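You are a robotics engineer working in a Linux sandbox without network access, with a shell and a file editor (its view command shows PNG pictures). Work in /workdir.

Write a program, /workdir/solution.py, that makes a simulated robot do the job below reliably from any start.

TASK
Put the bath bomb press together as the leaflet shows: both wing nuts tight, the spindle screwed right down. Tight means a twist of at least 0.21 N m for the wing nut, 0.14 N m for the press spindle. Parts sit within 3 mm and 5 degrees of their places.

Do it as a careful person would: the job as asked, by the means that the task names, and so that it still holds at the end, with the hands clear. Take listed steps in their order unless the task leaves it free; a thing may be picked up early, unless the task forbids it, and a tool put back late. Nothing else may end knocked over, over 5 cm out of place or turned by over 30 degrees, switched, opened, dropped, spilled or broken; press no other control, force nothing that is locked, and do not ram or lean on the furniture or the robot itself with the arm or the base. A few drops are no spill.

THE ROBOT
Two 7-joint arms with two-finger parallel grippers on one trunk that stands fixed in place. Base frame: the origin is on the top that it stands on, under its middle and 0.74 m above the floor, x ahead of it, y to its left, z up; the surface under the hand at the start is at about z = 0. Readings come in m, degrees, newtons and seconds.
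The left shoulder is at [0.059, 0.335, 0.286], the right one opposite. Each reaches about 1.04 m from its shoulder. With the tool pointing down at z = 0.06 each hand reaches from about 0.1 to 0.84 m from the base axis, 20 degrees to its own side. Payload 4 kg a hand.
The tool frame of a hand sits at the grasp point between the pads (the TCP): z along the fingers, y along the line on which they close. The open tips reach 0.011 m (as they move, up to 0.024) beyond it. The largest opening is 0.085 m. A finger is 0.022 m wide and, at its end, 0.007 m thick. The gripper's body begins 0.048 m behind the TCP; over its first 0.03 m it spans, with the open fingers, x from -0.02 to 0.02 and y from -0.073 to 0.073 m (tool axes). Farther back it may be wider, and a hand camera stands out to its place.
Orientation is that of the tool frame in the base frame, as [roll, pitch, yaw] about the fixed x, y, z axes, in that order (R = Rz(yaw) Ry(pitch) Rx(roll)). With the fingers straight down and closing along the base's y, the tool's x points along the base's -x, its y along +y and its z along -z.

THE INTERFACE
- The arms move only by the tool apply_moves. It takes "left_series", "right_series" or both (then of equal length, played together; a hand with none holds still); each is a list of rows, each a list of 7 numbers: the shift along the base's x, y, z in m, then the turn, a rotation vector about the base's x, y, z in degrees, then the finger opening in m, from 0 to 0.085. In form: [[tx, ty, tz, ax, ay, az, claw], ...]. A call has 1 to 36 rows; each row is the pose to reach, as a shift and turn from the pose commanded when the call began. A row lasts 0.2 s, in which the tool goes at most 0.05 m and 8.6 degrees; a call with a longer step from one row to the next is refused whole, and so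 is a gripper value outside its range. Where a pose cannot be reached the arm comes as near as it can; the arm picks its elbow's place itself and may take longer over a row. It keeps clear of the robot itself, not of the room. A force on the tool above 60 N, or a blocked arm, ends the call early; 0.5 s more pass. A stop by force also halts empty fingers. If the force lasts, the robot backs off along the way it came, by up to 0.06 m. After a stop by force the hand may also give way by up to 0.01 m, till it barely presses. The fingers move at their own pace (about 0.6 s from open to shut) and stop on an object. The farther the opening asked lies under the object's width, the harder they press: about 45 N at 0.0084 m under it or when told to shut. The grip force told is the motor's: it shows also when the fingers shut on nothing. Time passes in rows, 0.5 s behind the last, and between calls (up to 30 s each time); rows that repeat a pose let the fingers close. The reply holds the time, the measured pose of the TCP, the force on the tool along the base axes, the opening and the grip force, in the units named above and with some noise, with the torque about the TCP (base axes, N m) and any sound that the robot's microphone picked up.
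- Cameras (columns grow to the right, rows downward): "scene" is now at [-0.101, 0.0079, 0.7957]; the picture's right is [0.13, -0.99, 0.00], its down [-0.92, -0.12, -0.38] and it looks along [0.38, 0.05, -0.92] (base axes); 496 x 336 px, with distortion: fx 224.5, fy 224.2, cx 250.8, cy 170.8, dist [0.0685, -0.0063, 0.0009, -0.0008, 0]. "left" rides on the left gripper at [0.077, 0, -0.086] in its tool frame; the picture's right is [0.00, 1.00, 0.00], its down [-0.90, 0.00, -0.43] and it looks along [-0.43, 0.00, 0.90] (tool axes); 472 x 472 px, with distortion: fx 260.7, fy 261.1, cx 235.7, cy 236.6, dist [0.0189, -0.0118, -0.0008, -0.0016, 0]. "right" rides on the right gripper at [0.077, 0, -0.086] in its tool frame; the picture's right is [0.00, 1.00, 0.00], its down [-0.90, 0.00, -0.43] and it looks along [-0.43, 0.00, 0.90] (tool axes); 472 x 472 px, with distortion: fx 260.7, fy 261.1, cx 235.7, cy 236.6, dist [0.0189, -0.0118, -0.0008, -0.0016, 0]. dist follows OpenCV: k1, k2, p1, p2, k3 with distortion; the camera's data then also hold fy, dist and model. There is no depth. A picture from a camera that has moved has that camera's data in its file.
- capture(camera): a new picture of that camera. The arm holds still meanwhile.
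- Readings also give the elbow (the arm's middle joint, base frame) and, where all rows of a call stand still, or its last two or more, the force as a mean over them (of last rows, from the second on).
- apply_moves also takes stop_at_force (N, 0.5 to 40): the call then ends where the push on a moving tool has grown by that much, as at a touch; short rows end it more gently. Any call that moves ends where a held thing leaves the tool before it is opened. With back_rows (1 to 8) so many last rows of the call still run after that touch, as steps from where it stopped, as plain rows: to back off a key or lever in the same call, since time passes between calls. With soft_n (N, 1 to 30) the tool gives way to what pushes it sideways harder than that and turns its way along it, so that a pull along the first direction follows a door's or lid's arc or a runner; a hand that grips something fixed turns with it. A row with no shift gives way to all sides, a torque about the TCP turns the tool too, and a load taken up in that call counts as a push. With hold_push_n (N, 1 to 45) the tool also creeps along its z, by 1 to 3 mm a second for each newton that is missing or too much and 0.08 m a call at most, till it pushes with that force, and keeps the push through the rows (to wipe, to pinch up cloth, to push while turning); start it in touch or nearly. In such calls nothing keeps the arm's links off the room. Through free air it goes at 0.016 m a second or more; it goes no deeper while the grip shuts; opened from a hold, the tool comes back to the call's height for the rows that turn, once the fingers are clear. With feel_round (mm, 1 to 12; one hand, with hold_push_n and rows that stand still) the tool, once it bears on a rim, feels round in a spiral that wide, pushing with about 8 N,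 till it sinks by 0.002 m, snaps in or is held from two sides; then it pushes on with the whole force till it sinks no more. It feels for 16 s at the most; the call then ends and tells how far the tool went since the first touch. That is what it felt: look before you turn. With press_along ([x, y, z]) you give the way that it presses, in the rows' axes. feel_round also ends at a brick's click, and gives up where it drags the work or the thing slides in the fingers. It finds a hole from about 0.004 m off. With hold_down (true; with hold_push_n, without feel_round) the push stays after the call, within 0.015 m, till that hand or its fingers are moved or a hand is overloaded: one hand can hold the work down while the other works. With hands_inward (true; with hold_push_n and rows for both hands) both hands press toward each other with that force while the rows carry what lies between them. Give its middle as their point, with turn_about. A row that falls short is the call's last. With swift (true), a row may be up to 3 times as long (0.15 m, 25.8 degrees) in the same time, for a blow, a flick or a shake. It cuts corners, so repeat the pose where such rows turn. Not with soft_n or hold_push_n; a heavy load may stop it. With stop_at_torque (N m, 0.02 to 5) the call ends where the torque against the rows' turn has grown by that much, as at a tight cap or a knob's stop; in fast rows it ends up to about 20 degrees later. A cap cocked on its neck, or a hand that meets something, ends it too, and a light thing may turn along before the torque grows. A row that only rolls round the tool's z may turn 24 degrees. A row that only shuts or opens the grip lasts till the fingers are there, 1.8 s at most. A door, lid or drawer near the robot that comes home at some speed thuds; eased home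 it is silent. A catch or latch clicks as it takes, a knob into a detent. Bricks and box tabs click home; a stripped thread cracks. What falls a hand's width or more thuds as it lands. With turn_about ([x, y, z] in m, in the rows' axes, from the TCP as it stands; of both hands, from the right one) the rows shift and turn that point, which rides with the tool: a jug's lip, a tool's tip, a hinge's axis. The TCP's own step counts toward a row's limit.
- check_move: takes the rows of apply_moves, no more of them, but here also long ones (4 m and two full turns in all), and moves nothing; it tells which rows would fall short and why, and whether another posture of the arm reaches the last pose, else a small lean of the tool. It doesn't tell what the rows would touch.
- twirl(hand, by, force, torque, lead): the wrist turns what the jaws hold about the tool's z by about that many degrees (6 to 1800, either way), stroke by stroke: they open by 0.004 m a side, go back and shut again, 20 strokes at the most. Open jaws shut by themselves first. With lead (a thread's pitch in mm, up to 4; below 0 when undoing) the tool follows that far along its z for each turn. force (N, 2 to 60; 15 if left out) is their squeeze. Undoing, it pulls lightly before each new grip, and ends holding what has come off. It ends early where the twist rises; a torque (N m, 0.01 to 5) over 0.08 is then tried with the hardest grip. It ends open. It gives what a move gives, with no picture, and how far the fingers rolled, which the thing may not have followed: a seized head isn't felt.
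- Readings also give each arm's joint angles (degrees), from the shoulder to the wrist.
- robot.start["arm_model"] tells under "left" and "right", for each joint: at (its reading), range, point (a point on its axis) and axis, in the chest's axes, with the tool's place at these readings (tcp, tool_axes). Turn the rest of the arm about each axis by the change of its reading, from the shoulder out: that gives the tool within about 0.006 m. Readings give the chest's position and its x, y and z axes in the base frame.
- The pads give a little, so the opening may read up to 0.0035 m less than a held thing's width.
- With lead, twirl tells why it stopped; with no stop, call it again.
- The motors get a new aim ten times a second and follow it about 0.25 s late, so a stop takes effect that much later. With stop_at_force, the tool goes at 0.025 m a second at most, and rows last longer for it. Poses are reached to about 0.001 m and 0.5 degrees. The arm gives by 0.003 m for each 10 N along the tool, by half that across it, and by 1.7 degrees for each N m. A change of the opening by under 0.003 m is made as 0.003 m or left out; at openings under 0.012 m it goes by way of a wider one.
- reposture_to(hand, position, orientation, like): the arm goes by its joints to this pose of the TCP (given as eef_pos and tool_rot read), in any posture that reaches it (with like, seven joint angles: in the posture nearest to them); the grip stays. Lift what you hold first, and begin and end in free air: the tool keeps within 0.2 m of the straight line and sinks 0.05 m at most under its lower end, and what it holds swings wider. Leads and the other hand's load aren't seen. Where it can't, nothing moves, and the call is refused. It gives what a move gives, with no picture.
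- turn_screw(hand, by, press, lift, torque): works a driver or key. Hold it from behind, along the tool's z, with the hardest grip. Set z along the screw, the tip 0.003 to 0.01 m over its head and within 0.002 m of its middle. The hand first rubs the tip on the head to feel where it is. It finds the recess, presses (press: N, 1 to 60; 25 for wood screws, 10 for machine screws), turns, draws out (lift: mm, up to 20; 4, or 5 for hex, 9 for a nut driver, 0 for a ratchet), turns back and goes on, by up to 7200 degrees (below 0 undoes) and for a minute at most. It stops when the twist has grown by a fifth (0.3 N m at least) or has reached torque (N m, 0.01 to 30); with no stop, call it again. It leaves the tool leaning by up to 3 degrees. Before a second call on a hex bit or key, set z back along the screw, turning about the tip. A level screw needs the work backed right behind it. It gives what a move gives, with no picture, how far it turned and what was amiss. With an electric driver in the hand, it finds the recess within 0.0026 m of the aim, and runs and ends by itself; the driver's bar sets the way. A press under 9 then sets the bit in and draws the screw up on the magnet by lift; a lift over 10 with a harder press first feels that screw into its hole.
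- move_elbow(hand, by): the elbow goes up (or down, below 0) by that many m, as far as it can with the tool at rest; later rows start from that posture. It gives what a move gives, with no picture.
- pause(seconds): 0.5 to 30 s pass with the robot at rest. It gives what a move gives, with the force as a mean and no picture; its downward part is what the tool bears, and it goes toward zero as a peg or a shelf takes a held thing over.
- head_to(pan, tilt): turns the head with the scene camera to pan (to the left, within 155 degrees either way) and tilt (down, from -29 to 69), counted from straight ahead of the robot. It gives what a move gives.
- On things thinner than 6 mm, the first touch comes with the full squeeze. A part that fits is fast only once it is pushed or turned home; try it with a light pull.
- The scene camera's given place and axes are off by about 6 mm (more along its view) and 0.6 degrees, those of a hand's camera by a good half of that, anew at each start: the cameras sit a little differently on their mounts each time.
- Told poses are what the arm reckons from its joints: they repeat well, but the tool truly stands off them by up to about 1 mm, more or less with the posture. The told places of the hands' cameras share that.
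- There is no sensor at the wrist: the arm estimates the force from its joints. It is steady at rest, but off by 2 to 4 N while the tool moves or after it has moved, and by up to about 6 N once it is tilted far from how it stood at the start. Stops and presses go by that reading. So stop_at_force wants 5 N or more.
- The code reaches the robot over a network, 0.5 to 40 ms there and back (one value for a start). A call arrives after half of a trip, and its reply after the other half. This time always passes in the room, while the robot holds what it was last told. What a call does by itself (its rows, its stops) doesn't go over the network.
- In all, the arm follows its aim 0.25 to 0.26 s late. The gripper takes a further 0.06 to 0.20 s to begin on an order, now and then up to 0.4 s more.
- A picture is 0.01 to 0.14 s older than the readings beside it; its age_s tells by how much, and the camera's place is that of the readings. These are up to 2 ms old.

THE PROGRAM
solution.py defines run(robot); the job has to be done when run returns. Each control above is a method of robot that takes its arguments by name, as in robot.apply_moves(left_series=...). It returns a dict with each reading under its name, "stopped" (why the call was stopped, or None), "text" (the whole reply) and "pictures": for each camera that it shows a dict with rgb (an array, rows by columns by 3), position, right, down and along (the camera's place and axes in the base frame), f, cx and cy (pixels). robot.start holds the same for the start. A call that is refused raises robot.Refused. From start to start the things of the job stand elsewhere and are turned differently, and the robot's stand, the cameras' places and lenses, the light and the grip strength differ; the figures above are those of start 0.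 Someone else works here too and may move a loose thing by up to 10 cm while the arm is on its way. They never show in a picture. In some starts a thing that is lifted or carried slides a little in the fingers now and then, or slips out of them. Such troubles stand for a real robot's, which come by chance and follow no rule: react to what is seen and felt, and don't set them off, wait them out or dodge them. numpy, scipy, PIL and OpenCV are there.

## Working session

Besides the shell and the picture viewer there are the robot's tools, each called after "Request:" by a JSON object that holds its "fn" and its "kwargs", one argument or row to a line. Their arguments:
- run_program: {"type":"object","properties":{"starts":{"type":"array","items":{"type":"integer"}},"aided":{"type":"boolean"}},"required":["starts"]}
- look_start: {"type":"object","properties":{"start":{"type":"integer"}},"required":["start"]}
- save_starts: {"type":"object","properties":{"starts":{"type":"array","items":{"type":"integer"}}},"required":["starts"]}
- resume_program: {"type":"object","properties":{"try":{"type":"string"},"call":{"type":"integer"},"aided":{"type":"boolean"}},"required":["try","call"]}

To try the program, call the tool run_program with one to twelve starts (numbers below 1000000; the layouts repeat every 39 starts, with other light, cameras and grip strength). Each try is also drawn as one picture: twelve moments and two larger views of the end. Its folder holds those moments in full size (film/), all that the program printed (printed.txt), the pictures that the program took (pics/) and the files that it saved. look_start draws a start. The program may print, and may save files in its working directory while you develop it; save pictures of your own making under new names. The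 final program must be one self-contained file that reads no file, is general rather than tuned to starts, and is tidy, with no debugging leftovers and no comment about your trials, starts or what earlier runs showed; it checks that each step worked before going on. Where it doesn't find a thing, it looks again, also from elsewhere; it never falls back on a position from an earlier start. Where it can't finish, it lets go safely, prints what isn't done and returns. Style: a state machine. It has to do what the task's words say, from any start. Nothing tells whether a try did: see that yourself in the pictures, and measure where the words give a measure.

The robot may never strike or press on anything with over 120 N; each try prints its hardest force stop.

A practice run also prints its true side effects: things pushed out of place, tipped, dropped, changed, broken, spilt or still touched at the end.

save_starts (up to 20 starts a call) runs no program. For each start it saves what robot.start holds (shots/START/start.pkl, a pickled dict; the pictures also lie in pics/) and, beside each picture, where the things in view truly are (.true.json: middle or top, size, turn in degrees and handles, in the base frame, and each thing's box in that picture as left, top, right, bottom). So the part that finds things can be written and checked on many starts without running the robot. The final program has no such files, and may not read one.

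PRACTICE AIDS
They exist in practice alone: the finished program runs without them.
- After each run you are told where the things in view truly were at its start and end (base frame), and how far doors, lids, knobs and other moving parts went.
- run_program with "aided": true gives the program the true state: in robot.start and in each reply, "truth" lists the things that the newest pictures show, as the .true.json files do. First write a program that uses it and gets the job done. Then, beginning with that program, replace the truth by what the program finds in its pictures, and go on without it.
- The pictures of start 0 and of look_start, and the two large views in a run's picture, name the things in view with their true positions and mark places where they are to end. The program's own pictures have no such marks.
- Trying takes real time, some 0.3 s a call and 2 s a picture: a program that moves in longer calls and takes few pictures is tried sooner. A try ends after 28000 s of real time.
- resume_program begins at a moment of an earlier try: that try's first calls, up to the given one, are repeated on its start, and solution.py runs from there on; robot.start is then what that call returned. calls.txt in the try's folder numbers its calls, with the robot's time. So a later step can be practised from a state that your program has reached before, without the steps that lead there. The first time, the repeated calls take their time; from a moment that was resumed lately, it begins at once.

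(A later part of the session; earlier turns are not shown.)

```bash
cd /workdir && cat src/60_scene.py src/70_plans.py
```

```text
# ---------------------------------------------------------------- what stands where

TABLE = box((-1000, 2000), (-1500, 1500), (-100, 0))
TRUNK = [cylinder(48, 0, 110), cylinder(35, 110, 900), cylinder(52, 0, 340, 59, 335), cylinder(52, 0, 340, 59, -335)]
KEEP_OFF = [cylinder(70, 0, 360, 59, y) for y in (335, -335)]  # the robot lets no hand this near a shoulder
WORKSPACE = ((60, -600), (680, 700))

# How far a fit may stray from its start: three shifts, three turns.
FLAT = (6, 6, 0.05, 0.05, 0.05, 4)
LOOSE = (5, 5, 4, 8, 8, 10)

# How many pixels a fit looks round, pass by pass, in far and in close views.
FAR = (4, 3, 2, 1.5)
CLOSE = (8, 5, 3.5, 2.5, 1.5, 1.5)


class Thing:
    def __init__(self, name, shape, p=None):
        self.name, self.shape, self.pose = name, shape, p

    @property
    def solids(self):
        return [] if self.pose is None else self.shape.at(self.pose)

    @property
    def middle(self):
        return carry(self.pose, self.shape.middle)


class Part(Thing):
    def __init__(self, name):
        super().__init__(name, KINDS[name].shape)
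        self.kind, self.in_press = KINDS[name], False

    def squared(self, p):
        """Of the poses that look like p, the most upright; a round part's y comes to lie level."""
        if self.kind.flips and p[2, 2] < 0:
            p = p @ about(self.shape.middle, X * 180)
        if self.kind.period == 0 and tilt_of(p) > 0.1:
            p = p @ spun(Z * math.degrees(math.atan2(p[2, 1], p[2, 0])))
        return p

    def come_to_rest(self, p):
        """The part's pose once it is let go at p: from a slant it rocks upright."""
        p = self.squared(p)
        if tilt_of(p) > 35:
            return p
        return pose((*p[:2, 3], carry(p, self.shape.skin)[:, 2].min()), swing_onto(p[:3, 2], Z) @ p[:3, :3])


def best_of(judged):
    return max(judged, key=lambda j: j[0], default=(0.0, None))


class Scene:
    def __init__(self):
        self.table = Thing("table", None, pose())
        self.base, self.leaflet = Thing("base", BASE), Thing("leaflet", LEAFLET)
        self.bar_board, self.die_board = Thing("bar board", BAR_BOARD), Thing("die board", DIE_BOARD)
        self.parts = [Part(name) for name, _ in STEPS]

    def part(self, name):
        return next(part for part in self.parts if part.name == name)

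    @property
    def wall(self):
        """The leaflet stands at the back of the table; the arms keep out of the room behind it."""
        return box((540 if self.leaflet.pose is None else self.leaflet.middle[0] + 45, 2000), (-1500, 1500), (0, 1500))

    def standing(self, without=None):
        things = [self.base, self.leaflet, self.bar_board, self.die_board, *self.parts]
        return [*TRUNK, *(s for thing in things if thing is not without for s in thing.solids)]

    def solids(self, without=None):
        return [TABLE, self.wall, *KEEP_OFF, *self.standing(without)]

    def floors(self):
        """The level boxes on which a loose part may rest."""
        bar = self.part("cross bar")
        return [TABLE, *self.base.solids[:1], *self.bar_board.solids[:3], *self.die_board.solids[:1],
                *bar.solids[:bar.in_press]]

    def screens(self, thing, point=None, reach=240.0):
        """The solids near a thing that may hide it."""
        return [s for s in self.standing(thing) if s.distance(thing.middle if point is None else point) < reach]

    def put_base(self, p):
        """Sets the base's pose; what sits in the press goes with it."""
        for part in self.parts:
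            if part.in_press:
                part.pose = p @ inverse(self.base.pose) @ part.pose
        self.base.pose = p

    def taken(self, part):
        """The room that the other loose parts fill."""
        return [Solid(s.frame, s.half, s.is_round)
                for other in self.parts if other is not part and not other.in_press for s in other.solids]

    def plausible(self, part, p):
        """From 1 down to 0 for a loose part at a pose where it would float or stand in something else."""
        skin = carry(p, part.shape.skin)
        grounds = [TABLE, *(s for thing in (self.base, self.bar_board, self.die_board) for s in thing.solids[:1])]
        pressed = [Solid(s.frame, s.half, s.is_round) for other in self.parts if other.in_press for s in other.solids]
        room = clearance(carry(p, part.shape.middle)[None], self.taken(part) + pressed)
        value = ramp(clearance(skin, grounds), -9, -4) * (room > 2)
        if self.bar_board.pose is not None and self.die_board.pose is not None:
            value *= 0.3 + 0.7 * ramp(clearance(skin, [TABLE, *self.standing(part)], 8), 6, 2.5)
        return value

    def judge(self, thing, start, views, spread, reaches=FAR, axes=None):
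        """Fits a thing; gives how well the views bear it out, and its pose."""
        others = self.screens(thing, carry(start, thing.shape.middle))
        found = fit(thing.shape, start, views, spread, reaches, others, axes)
        merit = found.support * thing.shape.colour_match(found.pose, views, others)
        if isinstance(thing, Part) and not thing.in_press:
            merit *= self.plausible(thing, found.pose)
        return merit, found.pose

    def best(self, thing, guesses, views, spread, reaches=FAR):
        return best_of(self.judge(thing, guess, views, spread, reaches) for guess in guesses)

    def find_fixture(self, thing, search, poses, taken, least):
        merit, p = self.best(thing, search.guesses(thing.shape, poses, 4, taken), search.views, FLAT)
        return p if merit > least else None

    def find_base(self, search):
        p = self.find_fixture(self.base, search, rests(BASE, [(0, 0)], [0], 180), self.leaflet.solids, 0.2)
        if p is not None:
            turned = self.base.pose is not None and p[:3, 0] @ self.base.pose[:3, 0] < 0
            self.put_base(p @ spun(Z * 180 * turned))
        return p is not None

    def find_part(self, part, search, hunches=(), reaches=FAR, enough=0.22):
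        """The merit and pose of the best match for a part, tried in its usual ways of lying first."""
        kind, taken = part.kind, [*TRUNK, *self.leaflet.solids, *self.taken(part)]
        best = self.best(part, hunches, search.views, LOOSE, reaches)
        upper = [PLATE_TOP, *([kind.seat, kind.thread.start] if kind.thread and self.part("cross bar").in_press else [])]
        for ways, floors in ((kind.usual, kind.floors), (kind.fallen, (0.0, BOARD_TOP)), (kind.usual + kind.fallen, upper)):
            guesses = [guess for way in ways for guess in search.guesses(
                kind.shape, rests(kind.shape, [way], floors, kind.period), 3, taken)]
            best = best_of([best, self.best(part, guesses, search.views, LOOSE, reaches)])
            if best[0] > enough:
                break
        return best

    def find_near(self, part, views):
        """The merit and pose of a part in close views, at or round its last place."""
        at, screens = part.middle[:2], [*TRUNK, *self.base.solids, *self.leaflet.solids]
        best = self.judge(part, part.pose, views, LOOSE, CLOSE)
        for reach, enough in ((12, 0.5), (130, 0.3)):
            if best[0] < enough:
                search = Search(views, at - reach, at + reach, screens)
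                best = best_of([best, self.find_part(part, search, reaches=CLOSE, enough=0.3)])
        if best[0] < 0.55:
            jolts = np.random.default_rng(0).normal(size=(16, 2, 3))
            starts = [shifted(about(carry(best[1], part.shape.middle), spin * 300 / part.shape.radius) @ best[1], 3 * shift)
                      for shift, spin in jolts]
            best = best_of([best, self.best(part, starts, views, LOOSE, CLOSE[1:])])
        return best[0], part.squared(self.rested(part, self.levelled(part, *best, views)))

    def levelled(self, part, merit, p, views):
        """A pose that stands or lies exactly level, if the views bear that out about as well as p."""
        tilt = 90 * round(tilt_of(p) / 90)
        if abs(tilt - tilt_of(p)) > 400 / (np.abs(part.shape.skin[:, :2]).max() + 15):
            return p
        hinge = unit(cross(Z, p[:3, 2] + 1e-6 * X))
        start = about(carry(p, part.shape.middle), hinge * (tilt - tilt_of(p))) @ p
        spread = (5, 5, 4, 0.05, 8 if tilt == 90 else 0.05, 10)
        level = self.judge(part, start, views, spread, (3, 2, 1.5), np.stack([hinge, cross(Z, hinge), Z], 1))
        return level[1] if level[0] > 0.85 * merit else p

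    def rested(self, part, p):
        """Pictures tell a height less well than the floor on which a part rests does."""
        gap = height_over(carry(p, part.shape.skin), self.floors())
        low, high = {"spring": (-13, 13), "spindle": (0, 0)}.get(part.name, (-7, 2.5))
        return shifted(p, -Z * gap) if low < gap < high else p

    @staticmethod
    def adopt(part, merit, p):
        part.pose = part.squared(p) if merit > 0.13 else None

    def find_springs(self, springs, search):
        """Looks on the pegs first, which also tells which way round their board lies."""
        boards = [] if self.die_board.pose is None else [self.die_board.pose @ spun(Z * yaw) for yaw in (0, 180)]
        pegs = [board @ pose((*at, BOARD_TOP)) for board in boards for at in SPRING_PEGS]
        for spring in springs:
            self.adopt(spring, *self.find_part(spring, search, pegs))
        feet = [spring.pose[:3, 3] for spring in springs if spring.pose is not None]
        self.die_board.pose = min(boards, default=None, key=lambda p: sum(
            clearance(foot[None], DIE_BOARD.at(p)[1:]) for foot in feet) - p[0, 1])

    def read(self, views, held=None):
        """Finds everything that is not in the press or the hand, the surest things first."""
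        if self.leaflet.pose is None:
            facing = [spun(Z * yaw) for yaw in range(-120, -59, 2)]
            self.leaflet.pose = self.find_fixture(
                self.leaflet, Search(views, (380, -300), (680, 420), TRUNK), facing, [], 0.1)
        search = Search(views, *WORKSPACE, TRUNK + self.leaflet.solids)
        self.find_base(search)
        loose = [part for part in self.parts if not part.in_press and part is not held]
        boards = (self.bar_board, self.die_board)
        before = [(thing.name, thing.pose) for thing in (*loose, *boards) if thing.pose is not None]
        for thing in (*loose, *boards):
            thing.pose = None
        for name in ("cross bar", "platen", "sleeve", "spindle", "riser ring", "upper die", "lower die", "wing nut"):
            for part in loose:
                if part.name == name:
                    self.adopt(part, *self.find_part(part, search, [p for was, p in before if was == name]))
        for board, period in zip(boards, (360, 180)):
            found = self.find_fixture(board, search, rests(board.shape, [(0, 0)], [0], period), self.bar_board.solids, 0.15)
            board.pose = dict(before).get(board.name) if found is None else found
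        self.find_springs([part for part in loose if part.name == "spring"], search)
# ---------------------------------------------------------------- planning grasps

LEAST_GAP = 3.5
MOST_LEAN = 62.0
STANDOFF = 75.0
MEETING = (390, 0, 330)  # where one hand passes a nut to the other
WING_OPENING = 16.0
STROKE = 180  # how far a screw is turned from one grip to the next


class Site(typing.NamedTuple):
    """Where a part may be set down: poses in the frame of a thing, each with a cost."""
    anchor: Thing
    places: list
    costs: np.ndarray = 0.0
    depth: float = 0.0  # how far the part slides down into its place
    lean: float = MOST_LEAN  # how far the hand may lean there
    screwed: bool = False  # whether the hand has to turn the part there
    in_press: bool = False

    def least_costs(self, held):
        leans = np.degrees(np.arccos(np.clip(-np.array(self.places)[:, 2, :3] @ held[2, :3], -1, 1)))
        return self.costs + lean_cost(leans) + 100 * (leans > self.lean)


class Grasps(typing.NamedTuple):
    """Tool poses that take a part in the same way."""
    cost: float
    width: float
    spare: float  # how far the tool may be raised
    pose: np.ndarray  # the part's
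    tools: list


class Plan(typing.NamedTuple):
    cost: float
    arm: Arm
    grasps: Grasps
    tool: np.ndarray
    opening: float
    site: Site

    @property
    def held(self):
        return inverse(self.tool) @ self.grasps.pose


def backed(tool, distance):
    return tool @ pose(-Z * distance)


def lean_of(tool):
    return 180 - tilt_of(tool)


def lean_cost(lean):
    return lean / 6 + (lean / 30) ** 2


def set_on(shape, spot, lie):
    """The pose in which a shape, turned as lie, rests on a level spot with its middle over it."""
    return spot @ shifted(lie, -np.r_[carry(lie, shape.middle)[:2], carry(lie, shape.skin)[:, 2].min()])


def spins(p, step):
    return [p @ spun(Z * spin) for spin in np.arange(0, 360, step)]


def crowding(arm, tools, opening, solids):
    """A cost for how tight it is for the hand and the joints at the poses, the last the deepest."""
    slack = arm.slack(tools, solids)
    if slack < 0:
        return math.inf
    gap = 18.0
    for tool in (shifted(tools[-1], 10 * Z), *tools[:-1]):
        gap = hand_gap(tool, opening, solids, gap)
        if gap < LEAST_GAP:
            return math.inf
    if hand_gap(tools[-1], opening, solids, LEAST_GAP) < LEAST_GAP - 0.1:
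        return math.inf
    return ((18 - gap) / 6) ** 2 + (max(0.0, 25 - slack) / 14) ** 2


def berths(arm, held, width, site, solids, indifference=0.0):
    """The cost and index of each place of a site at which the hand has room, the cheapest first."""
    places = [site.anchor.pose @ place for place in site.places]
    tools, now = [place @ inverse(held) for place in places], arm.pose
    queue = [(cost + (3 - np.trace(tool[:3, :3] @ now[:3, :3].T)) / 7, index, False)
             for index, (cost, tool) in enumerate(zip(site.least_costs(held), tools))]
    heapq.heapify(queue)
    while queue:
        cost, index, checked = heapq.heappop(queue)
        if checked:
            yield cost + indifference, index
            continue
        tool = tools[index]
        above = shifted(tool, Z * (site.depth + 45))
        way = [above, shifted(tool, Z * (site.depth / 2 + 10)), backed(tool, 35), tool]
        if site.screwed:
            way = [*(about(places[index][:3, 3], -Z * by) @ tool for by in range(STROKE + 10, 0, -30)), above, tool]
        cost += crowding(arm, way, width + 10, solids) if lean_of(tool) < site.lean + 25 else math.inf
        if cost < math.inf:
            heapq.heappush(queue, (cost - indifference, index, True))


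def pick_poses(part, p, grip, pitch):
    """Tool poses that take a part at pose p from above or from a slant, with level fingers if it lies."""
    lying = 45 < tilt_of(p) < 135
    for yaw in (0, 180) if lying and not part.kind.period else grip.yaws:
        tool = p @ grip.tool(yaw, pitch)
        if abs(tool[2, 1]) < 0.45:
            if lying:
                level = swing_onto(tool[:3, 1], unit(tool[:3, 1] * [1, 1, 0]))
                lower = abs(tool[2, 1]) * grip.width / 2
                tool = shifted(about(carry(p, Z * grip.height), turn_of(level)) @ tool, -Z * lower)
            if lean_of(tool) < MOST_LEAN:
                yield tool


def pinches(tips, across, width):
    """The two upright tool poses whose fingertips close on a point along a direction."""
    yaw = math.degrees(math.atan2(across[1], across[0]))
    return [backed(pose(tips, pointing_down(yaw + side)), tip_reach(width)) for side in (90, -90)]


def is_lying_nut(name, p):
    return name == "wing nut" and tilt_of(p) > 45


def true_grasps(part):
    """Grasps that leave a part's fitting faces free."""
    poses = [part.pose]
    if part.kind.flips and tilt_of(part.pose) > 60:
        poses.append(part.pose @ about(part.shape.middle, X * 180))
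    for p, (rank, grip), pitch in itertools.product(poses, enumerate(part.kind.grips), np.arange(-172.5, 181, 7.5)):
        tools = list(pick_poses(part, p, grip, pitch))
        if tools:
            yield Grasps(2 * rank + lean_cost(min(map(lean_of, tools))), grip.width, grip.spare, p, tools)


def hub_grasps(part):
    """Grasps on the two faces of a lying nut's hub, over its wings; best so that one wing is left free."""
    level = part.pose @ spun(Z * 180 * (part.pose[2, 1] < 0))
    for offset, pitch in itertools.product((7, -7, 3.5, -3.5, 0), (0, 9, -9, 18, -18)):
        tips = level @ pose(Z * HUB / 2, turn(Z * pitch)) @ pose((offset, 2, 0), turn(X * 90))
        tool = backed(tips, tip_reach(HUB))
        if lean_of(tool) < MOST_LEAN:
            yield Grasps(12 * (abs(offset) < 7) + abs(pitch) / 4, HUB, 1.5, part.pose, [tool, tool @ spun(Z * 180)])


def meeting(giver):
    """The pose of the hand that takes a nut over from the given one."""
    return pose(MEETING, turn(X * 20 * giver.outward) @ pointing_down(0))


def wing_hold(giver, held):
    """A tool pose, in the frame of a nut held by its hub, on the faces of the free wing; or None."""
    hand = [solid.at(inverse(held)) for solid in finger_solids(HUB) + BODY_SOLIDS]
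    tips = pose((7, 0, 14.5), turn(Y * 35)) @ pose(X * 11, pointing_down(0))
    for side, spin in itertools.product((0, 180), repeat=2):
        hold = spun(Z * side) @ backed(tips, tip_reach(WING_THICKNESS)) @ spun(Z * spin)
        offer = meeting(giver) @ inverse(held @ hold)
        if offer[1, 2] * giver.outward < 0 and hand_gap(hold, WING_OPENING, hand) > 2.5:
            return hold
    return None


def rough_grasps(part):
    """Grasps from above across any two facing sides of a part, good for moving it as it lies."""
    for yaw, offset in itertools.product(range(0, 180, 15), range(-30, 31, 5)):
        frame = pose(part.middle, pointing_down(yaw)) @ pose(X * offset)
        points = carry(inverse(frame) @ part.pose, part.shape.skin)
        points = points[np.abs(points[:, 0]) < 11.5]
        if len(points) < len(part.shape.skin) / 12:
            continue
        low, high = points[:, 1].min(), points[:, 1].max()
        a, b = points[points[:, 1] < low + 1.2], points[points[:, 1] > high - 1.2]
        askew = np.maximum(np.maximum(a.min(0) - b.max(0), b.min(0) - a.max(0)), 0)[::2].max() / (high - low)
        on_edge = min(a[:, 0].max(), b[:, 0].max(), -a[:, 0].min(), -b[:, 0].min()) < -8
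        if 8 < high - low < 66 and askew < 0.3 and not on_edge:
            tips = max(a[:, 2].min(), b[:, 2].min()) + 10
            for lean in (0, 12, -12):
                tool = backed(frame @ pose((0, (low + high) / 2, tips), turn(Y * lean)), tip_reach(high - low))
                yield Grasps(abs(offset) / 6 + 15 * askew + lean_cost(abs(lean)), high - low, 8, part.pose,
                             [tool, tool @ spun(Z * 180)])


def best_pick(arm, shape, grasps, solids):
    """Of tool poses round a part, the one with the most room: its cost, itself and the opening."""
    best, own = (math.inf, None, None), shape.at(grasps.pose)
    for tool in sorted(grasps.tools, key=lambda tool: apart(tool, arm.pose)[1]):
        least, raised = apart(tool, arm.pose)[1] / 400, 0.0
        if least >= best[0] or arm.slack([tool]) < 0:
            continue
        while raised <= grasps.spare:
            lack = LEAST_GAP - min(hand_gap(shifted(tool, Z * raised), grasps.width, solids, LEAST_GAP),
                                   hand_gap(shifted(tool, Z * raised), grasps.width + 5.5, own, LEAST_GAP + 1) - 0.6)
            if lack < 0.05:
                break
            raised += max(lack, 0.2)
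        else:
            continue
        tool = shifted(tool, Z * raised)
        way = [shifted(tool, 60 * Z), backed(tool, STANDOFF), backed(tool, 40), tool]
        for extra, room in ((0.0, 16), (1.5, 9), (4.0, 5.5)):
            cost = least + extra + 6 * raised / grasps.spare
            if cost < best[0]:
                cost += crowding(arm, way, grasps.width + room, solids)
                best = min(best, (cost, tool, grasps.width + room), key=lambda b: b[0])
    return best


def plan_grasp(arms, part, choices, site, solids):
    """The cheapest of the grasps that also lets the part be set down at the site; or None."""
    options = []
    for grasps in choices:
        at_site = min(site.least_costs(inverse(tool) @ grasps.pose).min() for tool in grasps.tools[:3])
        for arm in arms if at_site < 100 else ():
            far = max(0.0, np.linalg.norm((grasps.pose[:3, 3] - arm.chain.shoulder)[:2]) - 400) / 80
            options.append((grasps.cost + far, at_site, arm, grasps))
    best = Plan(math.inf, *[None] * 5)
    for least, at_site, arm, grasps in sorted(options, key=lambda option: option[0] + option[1]):
        if least + at_site + 2 >= best.cost:
            break
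        cost, tool, opening = best_pick(arm, part.shape, grasps, solids)
        if least + cost + at_site + 1 < best.cost:
            cost += next(berths(arm, inverse(tool) @ grasps.pose, grasps.width, site, solids, 2.0), [math.inf])[0]
            best = min(best, Plan(least + cost, arm, grasps, tool, opening, site), key=lambda plan: plan.cost)
    return best if best.cost < 100 else None


def plan_push(arms, part, solids):
    """An arm and two poses between which its shut fingers shove a part to where it has more room; or None."""
    skin, options = carry(part.pose, part.shape.skin), []
    upright = [solid for solid in solids if solid.bounds[5] > skin[:, 2].min() + 2.5]
    for yaw, length in itertools.product(range(0, 360, 20), (25, 45)):
        way = turn(Z * yaw) @ X
        gaps = [clearance(skin + way * length * share, upright) for share in (0, 0.3, 0.6, 1)]
        if min(gaps[1:]) >= min(gaps[0], 2) and gaps[-1] > 8:
            options.append((length / 5 - gaps[-1], yaw, length, way))
    for _, yaw, length, way in sorted(options, key=lambda option: option[0]):
        ahead, aside = (skin - part.middle) @ way, (skin - part.middle) @ cross(Z, way)
        for height in np.arange(skin[:, 2].min() + 2, skin[:, 2].max() - 3):
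            touched = (np.abs(aside) < 9) & (skin[:, 2] > height + 2)
            if not touched.any():
                break
            tips = part.middle * [1, 1, 0] + Z * height + way * (ahead[touched].min() - 7.5)
            for arm, spin, lean in itertools.product(arms, (90, -90), (0, 15, -15)):
                tool = backed(pose(tips, pointing_down(yaw + spin) @ turn(Y * lean)), tip_reach(0) + abs(lean) / 5)
                start, end = shifted(tool, -way * 5), shifted(tool, way * length)
                way_in = [shifted(start, 70 * Z), start]
                if (min(hand_gap(p, 0, solids) for p in (start, tool, end)) >= LEAST_GAP + 1
                        and crowding(arm, way_in, 0, solids + part.solids) < math.inf and arm.slack([start, end]) >= 0):
                    return arm, start, end
    return None


def plan_drag(arms, scene):
    """If the base stands too near the robot for a hand to turn over its posts: an arm and two poses
    between which it draws the base clear by its pin. Otherwise None."""
    base, solids = scene.base.pose, scene.solids(scene.base)
    posts, skin = carry(base, [(x, 0, BAR_TOP) for x in POSTS]), carry(base, BASE.skin)
    nut = KINDS["wing nut"]
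    held = inverse(nut.grips[0].tool(0, 0))
    if all(any(next(berths(arm, held, 34, press_site(scene, nut, x), solids), None) for arm in arms) for x in POSTS):
        return None
    shifts = [shift for length in (15, 25, 33, 40) for shift in circle(length, 0, 24)
              if min(clearance(skin + shift * share, scene.standing(scene.base)) for share in (0.5, 1)) > 2]
    shifts.sort(key=lambda shift: np.linalg.norm(shift) / 20 - clearance(posts + shift, TRUNK, 125))
    holds = [tool for across in circle(1, 0, 24)[:12] for tool in pinches(carry(base, Z * 23), across, 8)]
    for shift in shifts[:8]:
        options = [(crowding(arm, [backed(start, 100), start], 30, solids + scene.base.solids)
                    + crowding(arm, [shifted(start, shift)], 30, solids), arm, start) for arm in arms for start in holds]
        cost, arm, start = min(options, key=lambda option: option[0])
        if cost < math.inf:
            return arm, start, shifted(start, shift)
    return None


def in_sight(arm, tool, point, solids):
    eye = carry(tool, arm.mount[:3, 3])
    return clearance(np.linspace(eye, point + 30 * unit(eye - point), 20), solids, 8) > 5


def lookouts(arm, point, solids):
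    """Poses from which the hand's camera sees a point, each from another side."""
    options, sights = [], []
    for yaw, lean, distance in itertools.product(range(0, 360, 30), (0, 20, -20, 40, -40), (85, 125, 180)):
        tool = backed(pose(point, pointing_down(yaw) @ turn(Y * lean)), distance)
        options.append((distance / 30 + abs(lean) / 15, tool))

    def serves(tool):
        sight = unit(carry(tool, arm.mount[:3, 3]) - point)
        return (all(sight @ other < 0.87 for other in sights) and arm.slack([tool], solids) > 3
                and hand_gap(tool, FULL_OPENING, solids) > 20 and in_sight(arm, tool, point, solids))

    while True:
        options.sort(key=lambda option: option[0] + arm.effort(arm.pose, option[1]) / 90)
        tool = next((tool for _, tool in options if serves(tool)), None)
        if tool is None:
            return
        sights.append(unit(carry(tool, arm.mount[:3, 3]) - point))
        yield tool


def vantage(arm, tool, point, opening, solids, load=None):
    """A pose from which the camera sees a point from another side than it does from the given one."""
    for lift, swing in itertools.product((0, 40, 90, 150), (65, -65, 40, -40, 100, -100)):
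        p = shifted(about(point, Z * swing) @ tool, Z * lift)
        if (arm.slack([p, tool], solids) >= 0 and hand_gap(p, opening, solids) >= 15
                and in_sight(arm, p, point, solids) and (load is None or clearance(carry(p, load), solids) > 10)):
            return p
    return shifted(tool, 70 * Z)


def free_spots(scene, part, near, arm):
    """Places on the table or a board, with room round them and in easy reach."""
    boards = [board.solids[0] for board in (scene.bar_board, scene.die_board) if board.pose is not None]
    across = [thing.middle[1] for thing in (scene.bar_board, scene.base, scene.die_board) if thing.pose is not None]
    xs, ys = np.arange(160, 540, 20), np.arange(min(across) - 170, max(across) + 140, 20)
    grid, need = np.stack(np.meshgrid(xs, ys, [0.0]), -1).reshape(-1, 3), part.shape.radius + 14
    for board in boards:
        grid[(np.abs(board.local(grid)) < board.half - need)[:, :2].all(1), 2] = BOARD_TOP
    solids = [*scene.standing(part), scene.wall]
    room = np.min([np.where(solid.bounds[5] > grid[:, 2] + 4, solid.distance(grid + 4 * Z), 70) for solid in solids], 0)
    reach = np.linalg.norm((grid - arm.chain.shoulder)[:, :2], axis=1)
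    merit = np.minimum(room, 70) - np.linalg.norm(grid - near, axis=1) / 8 - np.maximum(320 - reach, 0)
    merit[(room < need) | (reach < 285) | (reach > 600)] = -math.inf
    spots = []
    while len(spots) < 3 and merit.max() > -math.inf:
        spots.append(grid[merit.argmax()])
        merit[np.linalg.norm(grid - spots[-1], axis=1) < 80] = -math.inf
    return spots


# ---------------------------------------------------------------- where parts are set down

def press_site(scene, kind, x):
    """A part's place in the press; for a screw, where its thread starts."""
    height = kind.thread.start if kind.thread else kind.seat + kind.drop
    site = Site(scene.base, spins(pose((x, 0, height)), kind.period or 20), depth=kind.entry - height, in_press=True)
    if kind.thread:
        return site._replace(places=spins(pose((x, 0, height)), 15), lean=4, screwed=True)
    return site


def thread_site(part):
    """For a part that is on its thread already: where the strokes may begin, its present turn lying within them."""
    return Site(part, [spun(Z * spin) for spin in range(0, STROKE - 15, 15)], lean=8, screwed=True, in_press=True)


def block_site(scene):
    """The spindle's block, in which a lying spindle is stood up, to be taken anew from above."""
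    return Site(scene.bar_board, spins(pose((*BLOCK, BLOCK_TOP - 32)), 20), depth=32)


def table_site(scene, part, p, spots):
    """Where a part at pose p is laid clear: upright or as it lies; a nut flat, what is upside down on its side."""
    lies = [(pose(axes=p[:3, :3]), 40 if tilt_of(p) > 150 else 8)]
    if is_lying_nut(part.name, p):
        lies = [(lie, 0) for lie in spins(spun(X * 87), 180)]
    elif tilt_of(p) > 150:
        lies += [(lie, 0) for lie in spins(spun(X * 90), 30)]
    elif part.name != "spindle":
        lies.append((pose(), 0))
    ways = [(set_on(part.shape, turned, lie), cost + np.linalg.norm(spot - p[:3, 3]) / 60)
            for spot in spots for turned in spins(pose(spot), 30) for lie, cost in lies]
    return Site(scene.table, [place for place, _ in ways], np.array([cost for _, cost in ways])) if ways else None
```

```bash
cd /workdir && cat src/00_head.py src/10_geometry.py src/20_hand.py src/40_things.py src/45_parts.py
```

```text
"""Assembles the bath bomb press."""

import copy
import functools
import heapq
import itertools
import math
import typing

import cv2
import numpy as np
from scipy.spatial.transform import Rotation
# ---------------------------------------------------------------- geometry
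# Lengths are in mm, angles in degrees; a pose is a 4 x 4 matrix.

X, Y, Z = np.eye(3)


def unit(v):
    return v / np.maximum(np.linalg.norm(v, axis=-1, keepdims=True), 1e-9)


def cross(a, b):
    return a[..., (1, 2, 0)] * b[..., (2, 0, 1)] - a[..., (2, 0, 1)] * b[..., (1, 2, 0)]


def turn(vector):
    return cv2.Rodrigues(np.radians(vector))[0]


def turn_of(matrix):
    return Rotation.from_matrix(matrix).as_rotvec(degrees=True)


def pose(place=(0, 0, 0), axes=None):
    result = np.eye(4)
    result[:3, 3] = place
    if axes is not None:
        result[:3, :3] = axes
    return result


def spun(vector):
    return pose(axes=turn(vector))


def inverse(p):
    return pose(-p[:3, :3].T @ p[:3, 3], p[:3, :3].T)


def carry(p, points):
    return np.asarray(points, float) @ p[:3, :3].T + p[:3, 3]


def shifted(p, shift):
    return pose(p[:3, 3] + shift, p[:3, :3])


def apart(a, b):
    """Distance and angle between two poses."""
    return (np.linalg.norm(a[:3, 3] - b[:3, 3]),
            np.linalg.norm(turn_of(a[:3, :3] @ b[:3, :3].T)))


def between(a, b, share):
    return pose(a[:3, 3] + share * (b[:3, 3] - a[:3, 3]),
                turn(share * turn_of(b[:3, :3] @ a[:3, :3].T)) @ a[:3, :3])


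def line(a, b, step, angle=8.0):
    """Poses on the straight way from a (left out) to b."""
    distance, swing = apart(a, b)
    count = max(1, math.ceil(max(distance / step, swing / angle)))
    return [between(a, b, k / count) for k in range(1, count + 1)]


def tilt_of(p):
    return math.degrees(math.acos(np.clip(p[2, 2], -1, 1)))


def yaw_of(p):
    return math.degrees(math.atan2(p[1, 0], p[0, 0]))


def wrap(angle, period=360.0):
    return (angle + period / 2) % period - period / 2


def swing_onto(a, b):
    """The least turn that takes direction a to direction b."""
    axis = cross(a, b)
    if np.linalg.norm(axis) < 1e-9 and a @ b < 0:
        return turn(180 * unit(cross(a, X if abs(a[0]) < 0.9 else Y)))
    return turn(unit(axis) * math.degrees(math.atan2(np.linalg.norm(axis), a @ b)))


def pointing_down(yaw):
    """Tool axes with the fingers straight down and the camera on the side of yaw."""
    return turn(Z * yaw) @ np.diag([1.0, -1.0, -1.0])


def lean_and_yaw(tool):
    """A tool's axes as a yaw while pointing down, followed by a lean (a rotation vector)."""
    lean = swing_onto(-Z, tool[:3, 2])
    return turn_of(lean), yaw_of(lean.T @ tool[:3, :3])


def about(point, vector):
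    """The motion that turns things about a point."""
    return pose(point) @ spun(vector) @ pose(-np.asarray(point))


class Solid:
    """A box, or a cylinder about its z (a tube if it has a bore)."""

    def __init__(self, frame, half, is_round=False, bore=0.0):
        self.frame, self.half = frame, np.asarray(half, float)
        self.is_round, self.bore = is_round, bore

    def at(self, p):
        return Solid(p @ self.frame, self.half, self.is_round, self.bore)

    def bounds(self):
        reach = np.abs(self.frame[:3, :3]) @ self.half
        return [*(self.frame[:3, 3] - reach).tolist(), *(self.frame[:3, 3] + reach).tolist()]

    def local(self, points):
        return (points - self.frame[:3, 3]) @ self.frame[:3, :3]

    def distance(self, points):
        x, y, z = np.abs(self.local(points)).T
        if self.is_round:
            radius = np.hypot(x, y)
            gaps = [radius - self.half[0], self.bore - radius if self.bore else -1e3, z - self.half[2]]
        else:
            gaps = [x - self.half[0], y - self.half[1], z - self.half[2]]
        outside = np.sqrt(sum(np.maximum(gap, 0) ** 2 for gap in gaps))
        return outside + np.minimum(functools.reduce(np.maximum, gaps), 0)

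    def hides(self, points, eye, slack=0.0):
        """Which of the points does the solid, shrunk by slack, hide from the eye?"""
        start = self.local(points)
        way = self.local(eye) - start
        way[np.abs(way) < 1e-9] = 1e-9
        half = np.maximum(self.half - slack, 0.01)
        flat = slice(2, 3) if self.is_round else slice(0, 3)
        ends = np.stack([(sign * half[flat] - start[:, flat]) / way[:, flat] for sign in (-1, 1)])
        enter, leave = np.maximum(ends.min(0).max(1), 0), np.minimum(ends.max(0).min(1), 1)
        if not self.is_round:
            return enter < leave
        a, b = (way[:, :2] ** 2).sum(1), (way[:, :2] * start[:, :2]).sum(1)

        def crossing(radius):
            root = np.sqrt(np.maximum(b * b - a * ((start[:, :2] ** 2).sum(1) - radius ** 2), 0))
            return (-b - root) / a, (-b + root) / a

        first, last = crossing(half[0])
        enter, leave = np.maximum(enter, first), np.minimum(leave, last)
        if not self.bore:
            return enter < leave
        first, last = crossing(self.bore + slack)
        return (enter < leave) & ((enter < first) | (leave > last))

    def skin(self, spacing):
        """Points all over the surface."""
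        def marks(h):
            return np.linspace(-h, h, max(2, math.ceil(2 * h / spacing) + 1))

        if self.is_round:
            radius, height = self.half[0], self.half[2]
            rings = [(radius, z) for z in marks(height)]
            rings += [(r, z) for r in np.arange(radius - spacing, self.bore, -spacing)
                      for z in (-height, height)]
            points = np.concatenate([circle(r, z, max(6, math.ceil(6.3 * r / spacing)))
                                     for r, z in rings])
        else:
            points = np.stack(np.meshgrid(*map(marks, self.half)), -1).reshape(-1, 3)
            points = points[(np.abs(points) >= self.half - 1e-6).any(1)]
        return carry(self.frame, points)


def circle(radius, z, count):
    angles = np.arange(count) * 2 * np.pi / count
    return np.stack([radius * np.cos(angles), radius * np.sin(angles), np.full(count, z)], -1)


def box(xs, ys, zs):
    spans = np.array([xs, ys, zs], float)
    return Solid(pose(spans.mean(1)), np.abs(spans[:, 1] - spans[:, 0]) / 2)


def cylinder(radius, low, high, x=0.0, y=0.0, bore=0.0):
    return Solid(pose((x, y, (low + high) / 2)), (radius, radius, (high - low) / 2), True, bore)


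def rod(a, b, radius):
    return Solid(pose((a + b) / 2, swing_onto(Z, unit(b - a))), (radius, radius, np.linalg.norm(b - a) / 2), True)


def clearance(points, solids, limit=40.0):
    """The least distance from the points to the solids, up to a limit."""
    low, high = points.min(0).tolist(), points.max(0).tolist()
    for solid in solids:
        x0, y0, z0, x1, y1, z1 = solid.bounds
        if max(x0 - high[0], y0 - high[1], z0 - high[2], low[0] - x1, low[1] - y1, low[2] - z1) < limit:
            limit = min(limit, float(solid.distance(points).min()))
    return limit


def height_over(points, floors):
    """How high the lowest of the points stands over the level boxes under it."""
    gaps = [math.inf]
    for floor in floors:
        local = floor.local(points)
        over = (np.abs(local[:, :2]) < floor.half[:2] - 2).all(1) & (local[:, 2] > -floor.half[2] - 2)
        gaps.extend(local[over, 2] - floor.half[2])
    return min(gaps)
# ---------------------------------------------------------------- the robot's shape and reach

FULL_OPENING = 85.0


def tip_reach(opening):
    """How far the fingertips stand beyond the TCP."""
    return math.sqrt(57.0 ** 2 - (opening / 2 - 6) ** 2) - 32.8


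def finger_solids(opening):
    inner, tip = opening / 2, tip_reach(opening)
    spans = [((-11, 11), (inner, inner + 7.5), (tip - 38, tip)),
             ((-9, 9), (inner + 7, inner + 14), (tip - 40, tip - 7)),
             ((-20, 20), (max(inner, 5), inner + 31), (tip - 55, tip - 37)),
             ((-20, 20), (8, 62 + opening / 7), (-92, tip - 52))]
    return [box(xs, side * np.array(ys), zs) for xs, ys, zs in spans for side in (-1, 1)]


BODY_SOLIDS = [box((-20, 20), (-22, 22), (-60, -48)), box((-30, 30), (-43, 43), (-102, -58)),
               cylinder(39, -150, -100), box((62, 99), (-15, 15), (-116, -79)), box((36, 66), (-8, 8), (-124, -100)),
               box((36, 80), (-48, 48), (-162, -133)), box((-59, -36), (-19, 19), (-119, -80)),
               cylinder(46, -350, -150)]


@functools.lru_cache(maxsize=None)
def hand_skin(opening):
    """Groups of points that stand for the hand in the tool frame, each with the mm to add to its gaps.

    The pads, which are placed exactly, get a bonus; the wrist is given by its axis.
    """
    fingers = finger_solids(opening)
    return ((np.concatenate([s.skin(4.5) for s in fingers[:4]]), 3.1),
            (np.concatenate([s.skin(10) for s in fingers[4:] + BODY_SOLIDS[:2]]), 0.0),
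            (np.concatenate([s.skin(12) for s in BODY_SOLIDS[2:-1]] + [circle(46, -150, 20)]), 0.0),
            (np.linspace((0, 0, -175), (0, 0, -325), 8), -46.0))


def hand_gap(tool, opening, solids, limit=25.0):
    """How near the hand comes to the solids, up to a limit."""
    for points, bonus in hand_skin(round(opening)):
        limit = clearance(carry(tool, points), solids, limit - bonus) + bonus
    return limit


def euler_zyz(r):
    """Angles about z, y and z, of the two sets the one whose last is nearer to 0."""
    first, last = math.atan2(r[1, 2], r[0, 2]), math.atan2(r[2, 1], -r[2, 0])
    angles = np.degrees([first, math.acos(np.clip(r[2, 2], -1, 1)), last])
    return angles if abs(angles[2]) <= 90 else wrap(angles * [1, -1, 1] + [180, 0, 180])


class Chain:
    """An arm's kinematics: three joints at the shoulder, an elbow, three at the wrist."""

    def __init__(self, model, chest):
        self.points, self.axes = [], []
        moved = chest
        for point, axis, angle in zip(model["point"], model["axis"], model["at"]):
            point, axis = 1000 * np.array(point), unit(np.array(axis))
            self.points.append(carry(moved, point))
            self.axes.append(moved[:3, :3] @ axis)
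            moved = moved @ pose(point) @ spun(-angle * axis) @ pose(-point)
        self.stretched = moved @ pose(1000 * np.array(model["tcp"]), np.array(model["tool_axes"]).T)
        self.limits = np.array(model["range"], float)
        self.signs = np.sign(np.sum(self.axes, axis=1))
        self.shoulder = np.array([*self.points[0][:2], self.points[1][2]])
        self.upper = self.points[3][2] - self.points[1][2]
        self.fore = self.points[5][2] - self.points[3][2]
        self.hand = self.stretched[2, 3] - self.points[5][2]

    def tool(self, joints):
        moves = [about(point, axis * angle) for point, axis, angle in zip(self.points, self.axes, joints)]
        return functools.reduce(np.matmul, [*moves, self.stretched])

    def solve(self, tool):
        """Joint angles and the forearm's ends, with the elbow at its top; None if out of reach."""
        wrist = tool[:3, 3] - self.hand * tool[:3, 2]
        span = np.linalg.norm(wrist - self.shoulder)
        along = (wrist - self.shoulder) / span
        foot = (self.upper ** 2 - self.fore ** 2 + span ** 2) / (2 * span)
        if foot >= self.upper:
            return None
        elbow = self.shoulder + along * foot + unit(Z - along * along[2]) * math.sqrt(self.upper ** 2 - foot ** 2)
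        upper, fore = unit(elbow - self.shoulder), unit(wrist - elbow)
        hinge = unit(cross(upper, fore))
        at_shoulder = np.stack([cross(hinge, upper), hinge, upper], 1)
        at_elbow = np.stack([cross(hinge, fore), hinge, fore], 1)
        at_wrist = at_elbow.T @ tool[:3, :3] @ self.stretched[:3, :3].T
        bend = math.degrees(math.acos(np.clip(upper @ fore, -1, 1)))
        joints = np.r_[euler_zyz(at_shoulder), bend, -euler_zyz(at_wrist.T)[::-1]]
        return joints * self.signs, elbow, wrist

    def slack(self, joints):
        """Degrees left to the nearest end of a joint's range, to a straight elbow or to a wrist that flips over."""
        room = np.minimum(joints - self.limits[:, 0], self.limits[:, 1] - joints)
        return min(*room[:6], room[6] / 2, joints[3] - 20, 135 - abs(joints[4]), joints[5] - 8)
# ---------------------------------------------------------------- the things of the job

def drum(radius, low, high, x=0.0, y=0.0, spacing=3.0):
    """The edges of a cylinder."""
    return np.concatenate([rim(radius, low, x, y, spacing), rim(radius, high, x, y, spacing),
                           flanks(radius, low, high, x, y, spacing)])


def patch(xs, ys, z):
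    return [(x, y, z) for x in xs for y in ys]


POSTS = (-70.0, 70.0)
PLATE_TOP, PIN_TOP, SHOULDER, BAR_TOP, STUD_TOP = 16.0, 43.0, 142.0, 156.0, 169.0
BOARD_TOP, RAIL_TOP, BLOCK_TOP, PEG_TOP = 8.0, 20.0, 42.0, 36.0
BLOCK, SPRING_PEGS, NUT_PEGS = (65.0, 63.0), ((0.0, 45.0), (-75.0, 45.0)), ((-85.0, 63.0), (-20.0, 63.0))

BASE = Shape(
    [box((-95, 95), (-55, 55), (0, PLATE_TOP - 1)), cylinder(4, PLATE_TOP, PIN_TOP),
     *(cylinder(6, PLATE_TOP, SHOULDER, x) for x in POSTS),
     *(cylinder(3, SHOULDER, STUD_TOP, x) for x in POSTS)],
    [oblong(95, 55, PLATE_TOP - 1), flanks(4, 19, 39, spacing=2),
     *(flanks(5.9, 20, 139, x, spacing=5) for x in POSTS), *(rim(5.6, SHOULDER - 0.2, x) for x in POSTS),
     *(flanks(2.9, 146, 166, x, spacing=1.5) for x in POSTS)],
    "teal", patch((-85, -40, 40, 85), (-44, -20, 20, 44), PLATE_TOP))

BOARD_MARKS = patch((-110, -55, 0, 55, 110), (-80, 0, 80), BOARD_TOP)
DIE_BOARD = Shape(
    [box((-120, 120), (-90, 90), (0, BOARD_TOP)), *(cylinder(5, BOARD_TOP, PEG_TOP, *at) for at in SPRING_PEGS)],
    [oblong(120, 90, BOARD_TOP, spacing=8)], "wood", BOARD_MARKS)
BAR_BOARD = Shape(
    [box((-120, 120), (-90, 90), (0, BOARD_TOP)),
     *(box((x - 5, x + 5), (-87, 32), (BOARD_TOP, RAIL_TOP)) for x in (-45, 45)),
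     *(cylinder(2.5, BOARD_TOP, 17, *at) for at in NUT_PEGS),
     box((BLOCK[0] - 18, BLOCK[0] + 18), (BLOCK[1] - 18, BLOCK[1] + 18), (BOARD_TOP, BLOCK_TOP))],
    [oblong(120, 90, BOARD_TOP, spacing=10), oblong(18, 18, BLOCK_TOP, *BLOCK, spacing=3),
     rim(6.8, BLOCK_TOP, *BLOCK, spacing=1.5)], "wood", BOARD_MARKS)

BLOCK_FACE = Shape(BAR_BOARD.solids[-1:], [oblong(18, 18, BLOCK_TOP, *BLOCK, spacing=2), rim(6.8, BLOCK_TOP, *BLOCK, 1.2)],
                   "wood", patch((BLOCK[0] - 12, BLOCK[0] + 12), (BLOCK[1] - 12, BLOCK[1] + 12), BLOCK_TOP))

SHEET = pose((0, -97, 0), turn(X * 60.5))
LEAFLET = Shape(
    [box((-210, 210), (0, 303), (-6, 0)).at(SHEET), box((-210, 210), (45, 97), (0, 250))],
    [stroke(carry(SHEET, corners), 8) for corners in (
        [(-210, 100, 0), (-210, 3, 0), (210, 3, 0), (210, 100, 0)],
        [(106, 25, 0), (198, 25, 0), (198, 77, 0), (106, 77, 0), (106, 25, 0)])],
    "teal", carry(SHEET, patch((115, 135, 170, 190), (32, 70), 0) + patch((-168, -135, -68, -35, 28, 72), (30,), 0)
                  + patch((-170, -70, 30, 130), (120,), 0)))

RING = Shape([cylinder(29, 0, 14, bore=5.2)], [drum(28.6, 0, 14), rim(5.4, 14, spacing=1.5)],
             "dark", np.r_[circle(14, 13, 5), circle(24, 13, 10)])
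LOWER_DIE = Shape([cylinder(24, 0, 38)], [rim(23.8, 0), flanks(23.9, 0, 37), rim(22, 38, spacing=1.5), rim(24, 37.3)],
                  "steel", np.r_[circle(9, 38, 4), circle(19, 38, 8)])
SLEEVE = Shape([cylinder(28, 0, 62, bore=25)], [drum(27.9, 0, 62), rim(25.3, 62), rim(25.3, 0)],
               "yellow", np.r_[circle(26, 31, 10), circle(26, 54, 10)])
UPPER_DIE = Shape([cylinder(24, 0, 29), cylinder(9, 29, 48)],
                  [drum(23.9, 0, 29), rim(8.8, 47.5, spacing=1.3), flanks(9, 31, 46, spacing=1.3)],
                  "steel", np.r_[circle(4, 48, 3), circle(17, 29, 8)])
SPRING = Coil([cylinder(9.7, 0, 102, bore=7.5)],
              [flanks(9.4, 2, 100, spacing=2.5), rim(9.6, 1.2, spacing=2), rim(9.6, 100.8, spacing=1.5)],
              "wire", [(6 * math.cos(z), 6 * math.sin(z), z) for z in range(1, 102, 4)])
PLATEN = Shape([box((-85, 85), (-20, 20), (0, 8))],
               [oblong(85, 19.9, 8), oblong(85, 19.9, 0, spacing=10), *(rim(6.65, 8, x, spacing=1.5) for x in POSTS)],
               "steel", patch((-55, -28, 0, 28, 55), (-12, 12), 8))
CROSS_BAR = Shape([box((-85, 85), (-15, 15), (0, 14)), cylinder(12, 14, 18)],
                  [oblong(85, 14.9, 14), oblong(85, 14.9, 0, spacing=10), rim(12, 17.8, spacing=2),
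                   rim(6.25, 18, spacing=1.5), *(rim(3.4, 14, x, spacing=1.1) for x in POSTS)],
                  "teal", patch((-80, -55, -40, -25, 25, 40, 55, 80), (-7, 7), 11))

HUB, WING_THICKNESS = 9.4, 2.6
WING = [(7, 2.7), (11.5, 5), (14.5, 8), (16.3, 11.5), (16.6, 14.5), (16, 17.5), (14.3, 19.3), (12, 19.6),
        (9.7, 18.3), (8.2, 14.7), (6.3, 9.5)]
WING_NUT = Shape(
    [cylinder(7, 0, HUB),
     *(box((-3.6, 3.6), (-1.5, 1.5), (-7.5, 7.5)).at(pose((side * 11.4, 0, 11.7), turn(Y * side * 18)))
       for side in (-1, 1))],
    [drum(7, 0, HUB, spacing=1.5), rim(3, HUB),
     *(stroke([(side * x, y, z) for x, z in WING], 1.8) for side in (-1, 1) for y in (-1.3, 1.3))],
    "brass", [(side * x, 0, z) for x, z in ((3, 3), (4, 7), (10, 7), (12, 11), (13, 16)) for side in (-1, 1)])

LOBES = circle(19, 0, 6)[:, :2]
STAR = [(21.3 + 2.7 * math.cos(6 * a)) * np.array([math.cos(a), math.sin(a)]) for a in np.radians(range(0, 361, 6))]
SPINDLE = Shape(
    [cylinder(5.8, 0, 60), cylinder(10, 32, 37), cylinder(18.4, 60, 76), *(cylinder(4.6, 60, 76, *at) for at in LOBES)],
    [flanks(5.6, 4, 31, spacing=2), rim(4, 0), drum(10, 32, 37), flanks(6, 38, 59, spacing=2),
     *(stroke([(*at, z) for at in STAR]) for z in (60.3, 75.7)), *(flanks(5, 61, 75, *at) for at in LOBES)],
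    "dark", np.r_[circle(8, 70, 3), circle(17, 69, 6)])
class Grip(typing.NamedTuple):
    """The pads take a part on both sides of a point of its axis."""
    height: float
    width: float
    yaws: tuple
    depth: float  # how far the fingertips reach past that point
    spare: float  # and how much of that may be given up

    def tool(self, yaw, pitch):
        """The tool's pose in the part's frame."""
        return (pose(Z * self.height, turn(Z * yaw) @ turn(Y * pitch) @ pointing_down(0))
                @ pose(Z * (self.depth - tip_reach(self.width))))


class Thread(typing.NamedTuple):
    start: float  # the height of the part's foot where the thread takes
    pitch: float
    opening: float  # that lets the fingers pass round the part
    heave: float  # the turn with which the hand tries whether it is tight
    tight: float  # N m; the job asks for that much at least


class Kind(typing.NamedTuple):
    """A kind of part and how it goes into the press; heights are of its foot over the base's."""
    shape: Shape
    grips: tuple
    entry: float  # where it first meets the press
    seat: float
    period: int = 0  # the turn after which it looks the same, 0 if it is round
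    flips: bool = False  # whether it is the same upside down
    usual: tuple = ((0, 0),)  # tilt and roll of the ways in which it is likely to lie
    fallen: tuple = ()  # and of those after a fall
    floors: tuple = (0.0, BOARD_TOP)
    drop: float = 0.0  # how far above its seat it is let go
    guide: str = None  # the part that it has to be lined up with, if not the base
    thread: Thread = None


ALL_ROUND = tuple(range(0, 360, 20))
ON_AN_EDGE = ((0, 0), (13, 0))
KINDS = {
    "riser ring": Kind(RING, (Grip(7, 58, ALL_ROUND, 5, 6),), PIN_TOP, 16, flips=True,
                       usual=ON_AN_EDGE, fallen=((30, 0), (90, 0))),
    "lower die": Kind(LOWER_DIE, (Grip(21, 48, ALL_ROUND, 13, 7),), PIN_TOP, 30,
                      usual=ON_AN_EDGE, fallen=((90, 0), (180, 0))),
    "sleeve": Kind(SLEEVE, (Grip(44, 56, ALL_ROUND, 15, 9),), 68, 30, flips=True,
                   usual=ON_AN_EDGE, fallen=((90, 0),), guide="lower die"),
    "upper die": Kind(UPPER_DIE, (Grip(40, 18, ALL_ROUND, 8.5, 6), Grip(16, 48, ALL_ROUND, 10, 6)), 92, 68,
                      usual=ON_AN_EDGE, fallen=((90, 0), (130, 0), (180, 0)), guide="sleeve"),
    "spring": Kind(SPRING, (Grip(84, 20, ALL_ROUND, 12, 6),), STUD_TOP, 16, flips=True, fallen=((90, 0),), drop=17),
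    "platen": Kind(PLATEN, (Grip(4, 40, (0, 180), 10, 10),), STUD_TOP, 118, 180, flips=True,
                   floors=(RAIL_TOP, 0.0)),
    "cross bar": Kind(CROSS_BAR, (Grip(7, 30, (0, 180), 11, 9),), STUD_TOP, SHOULDER, 180,
                      floors=(RAIL_TOP, 0.0)),
    "wing nut": Kind(WING_NUT, (Grip(5, 14, (0, 180), 3, 2),), STUD_TOP, BAR_TOP, 180,
                     usual=((0, 0), (90, 0), (90, 15), (90, -15), (116, 0)), thread=Thread(162, 1, 44, 6, 0.21)),
    "spindle": Kind(SPINDLE, (Grip(68, 41, tuple(range(0, 360, 60)), 13, 9),
                              Grip(68, 48, tuple(range(30, 360, 60)), 13, 8)),
                    160, 126.5, 60, usual=((0, 0), (90, 0), (76, 0)), fallen=((180, 0), (90, 30), (76, 30)),
                    guide="cross bar", thread=Thread(136.5, 1.75, 64, 3, 0.14))}

# The leaflet's steps: the part and its place along the base.
STEPS = (("riser ring", 0.0), ("lower die", 0.0), ("sleeve", 0.0), ("upper die", 0.0),
         *(("spring", x) for x in POSTS), ("platen", 0.0), ("cross bar", 0.0),
         *(("wing nut", x) for x in POSTS), ("spindle", 0.0))


def rests(shape, ways, floors, period):
    """Poses in which a shape rests on the floors, turned in steps that the search can tell apart."""
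    step = np.clip(400 / np.abs(shape.skin[:, :2]).max(), 3.0, 15.0)
    poses = []
    for tilt, roll in ways:
        lying = spun(X * tilt) @ spun(Z * roll)
        low = carry(lying, shape.skin)[:, 2].min()
        yaws = np.arange(0, 360, 45 if 0 < tilt < 45 else min(step, 10)) if tilt % 180 else np.arange(0, period or 1, step)
        poses += [shifted(spun(Z * yaw) @ lying, Z * (floor - low)) for yaw in yaws for floor in floors]
    return poses
```

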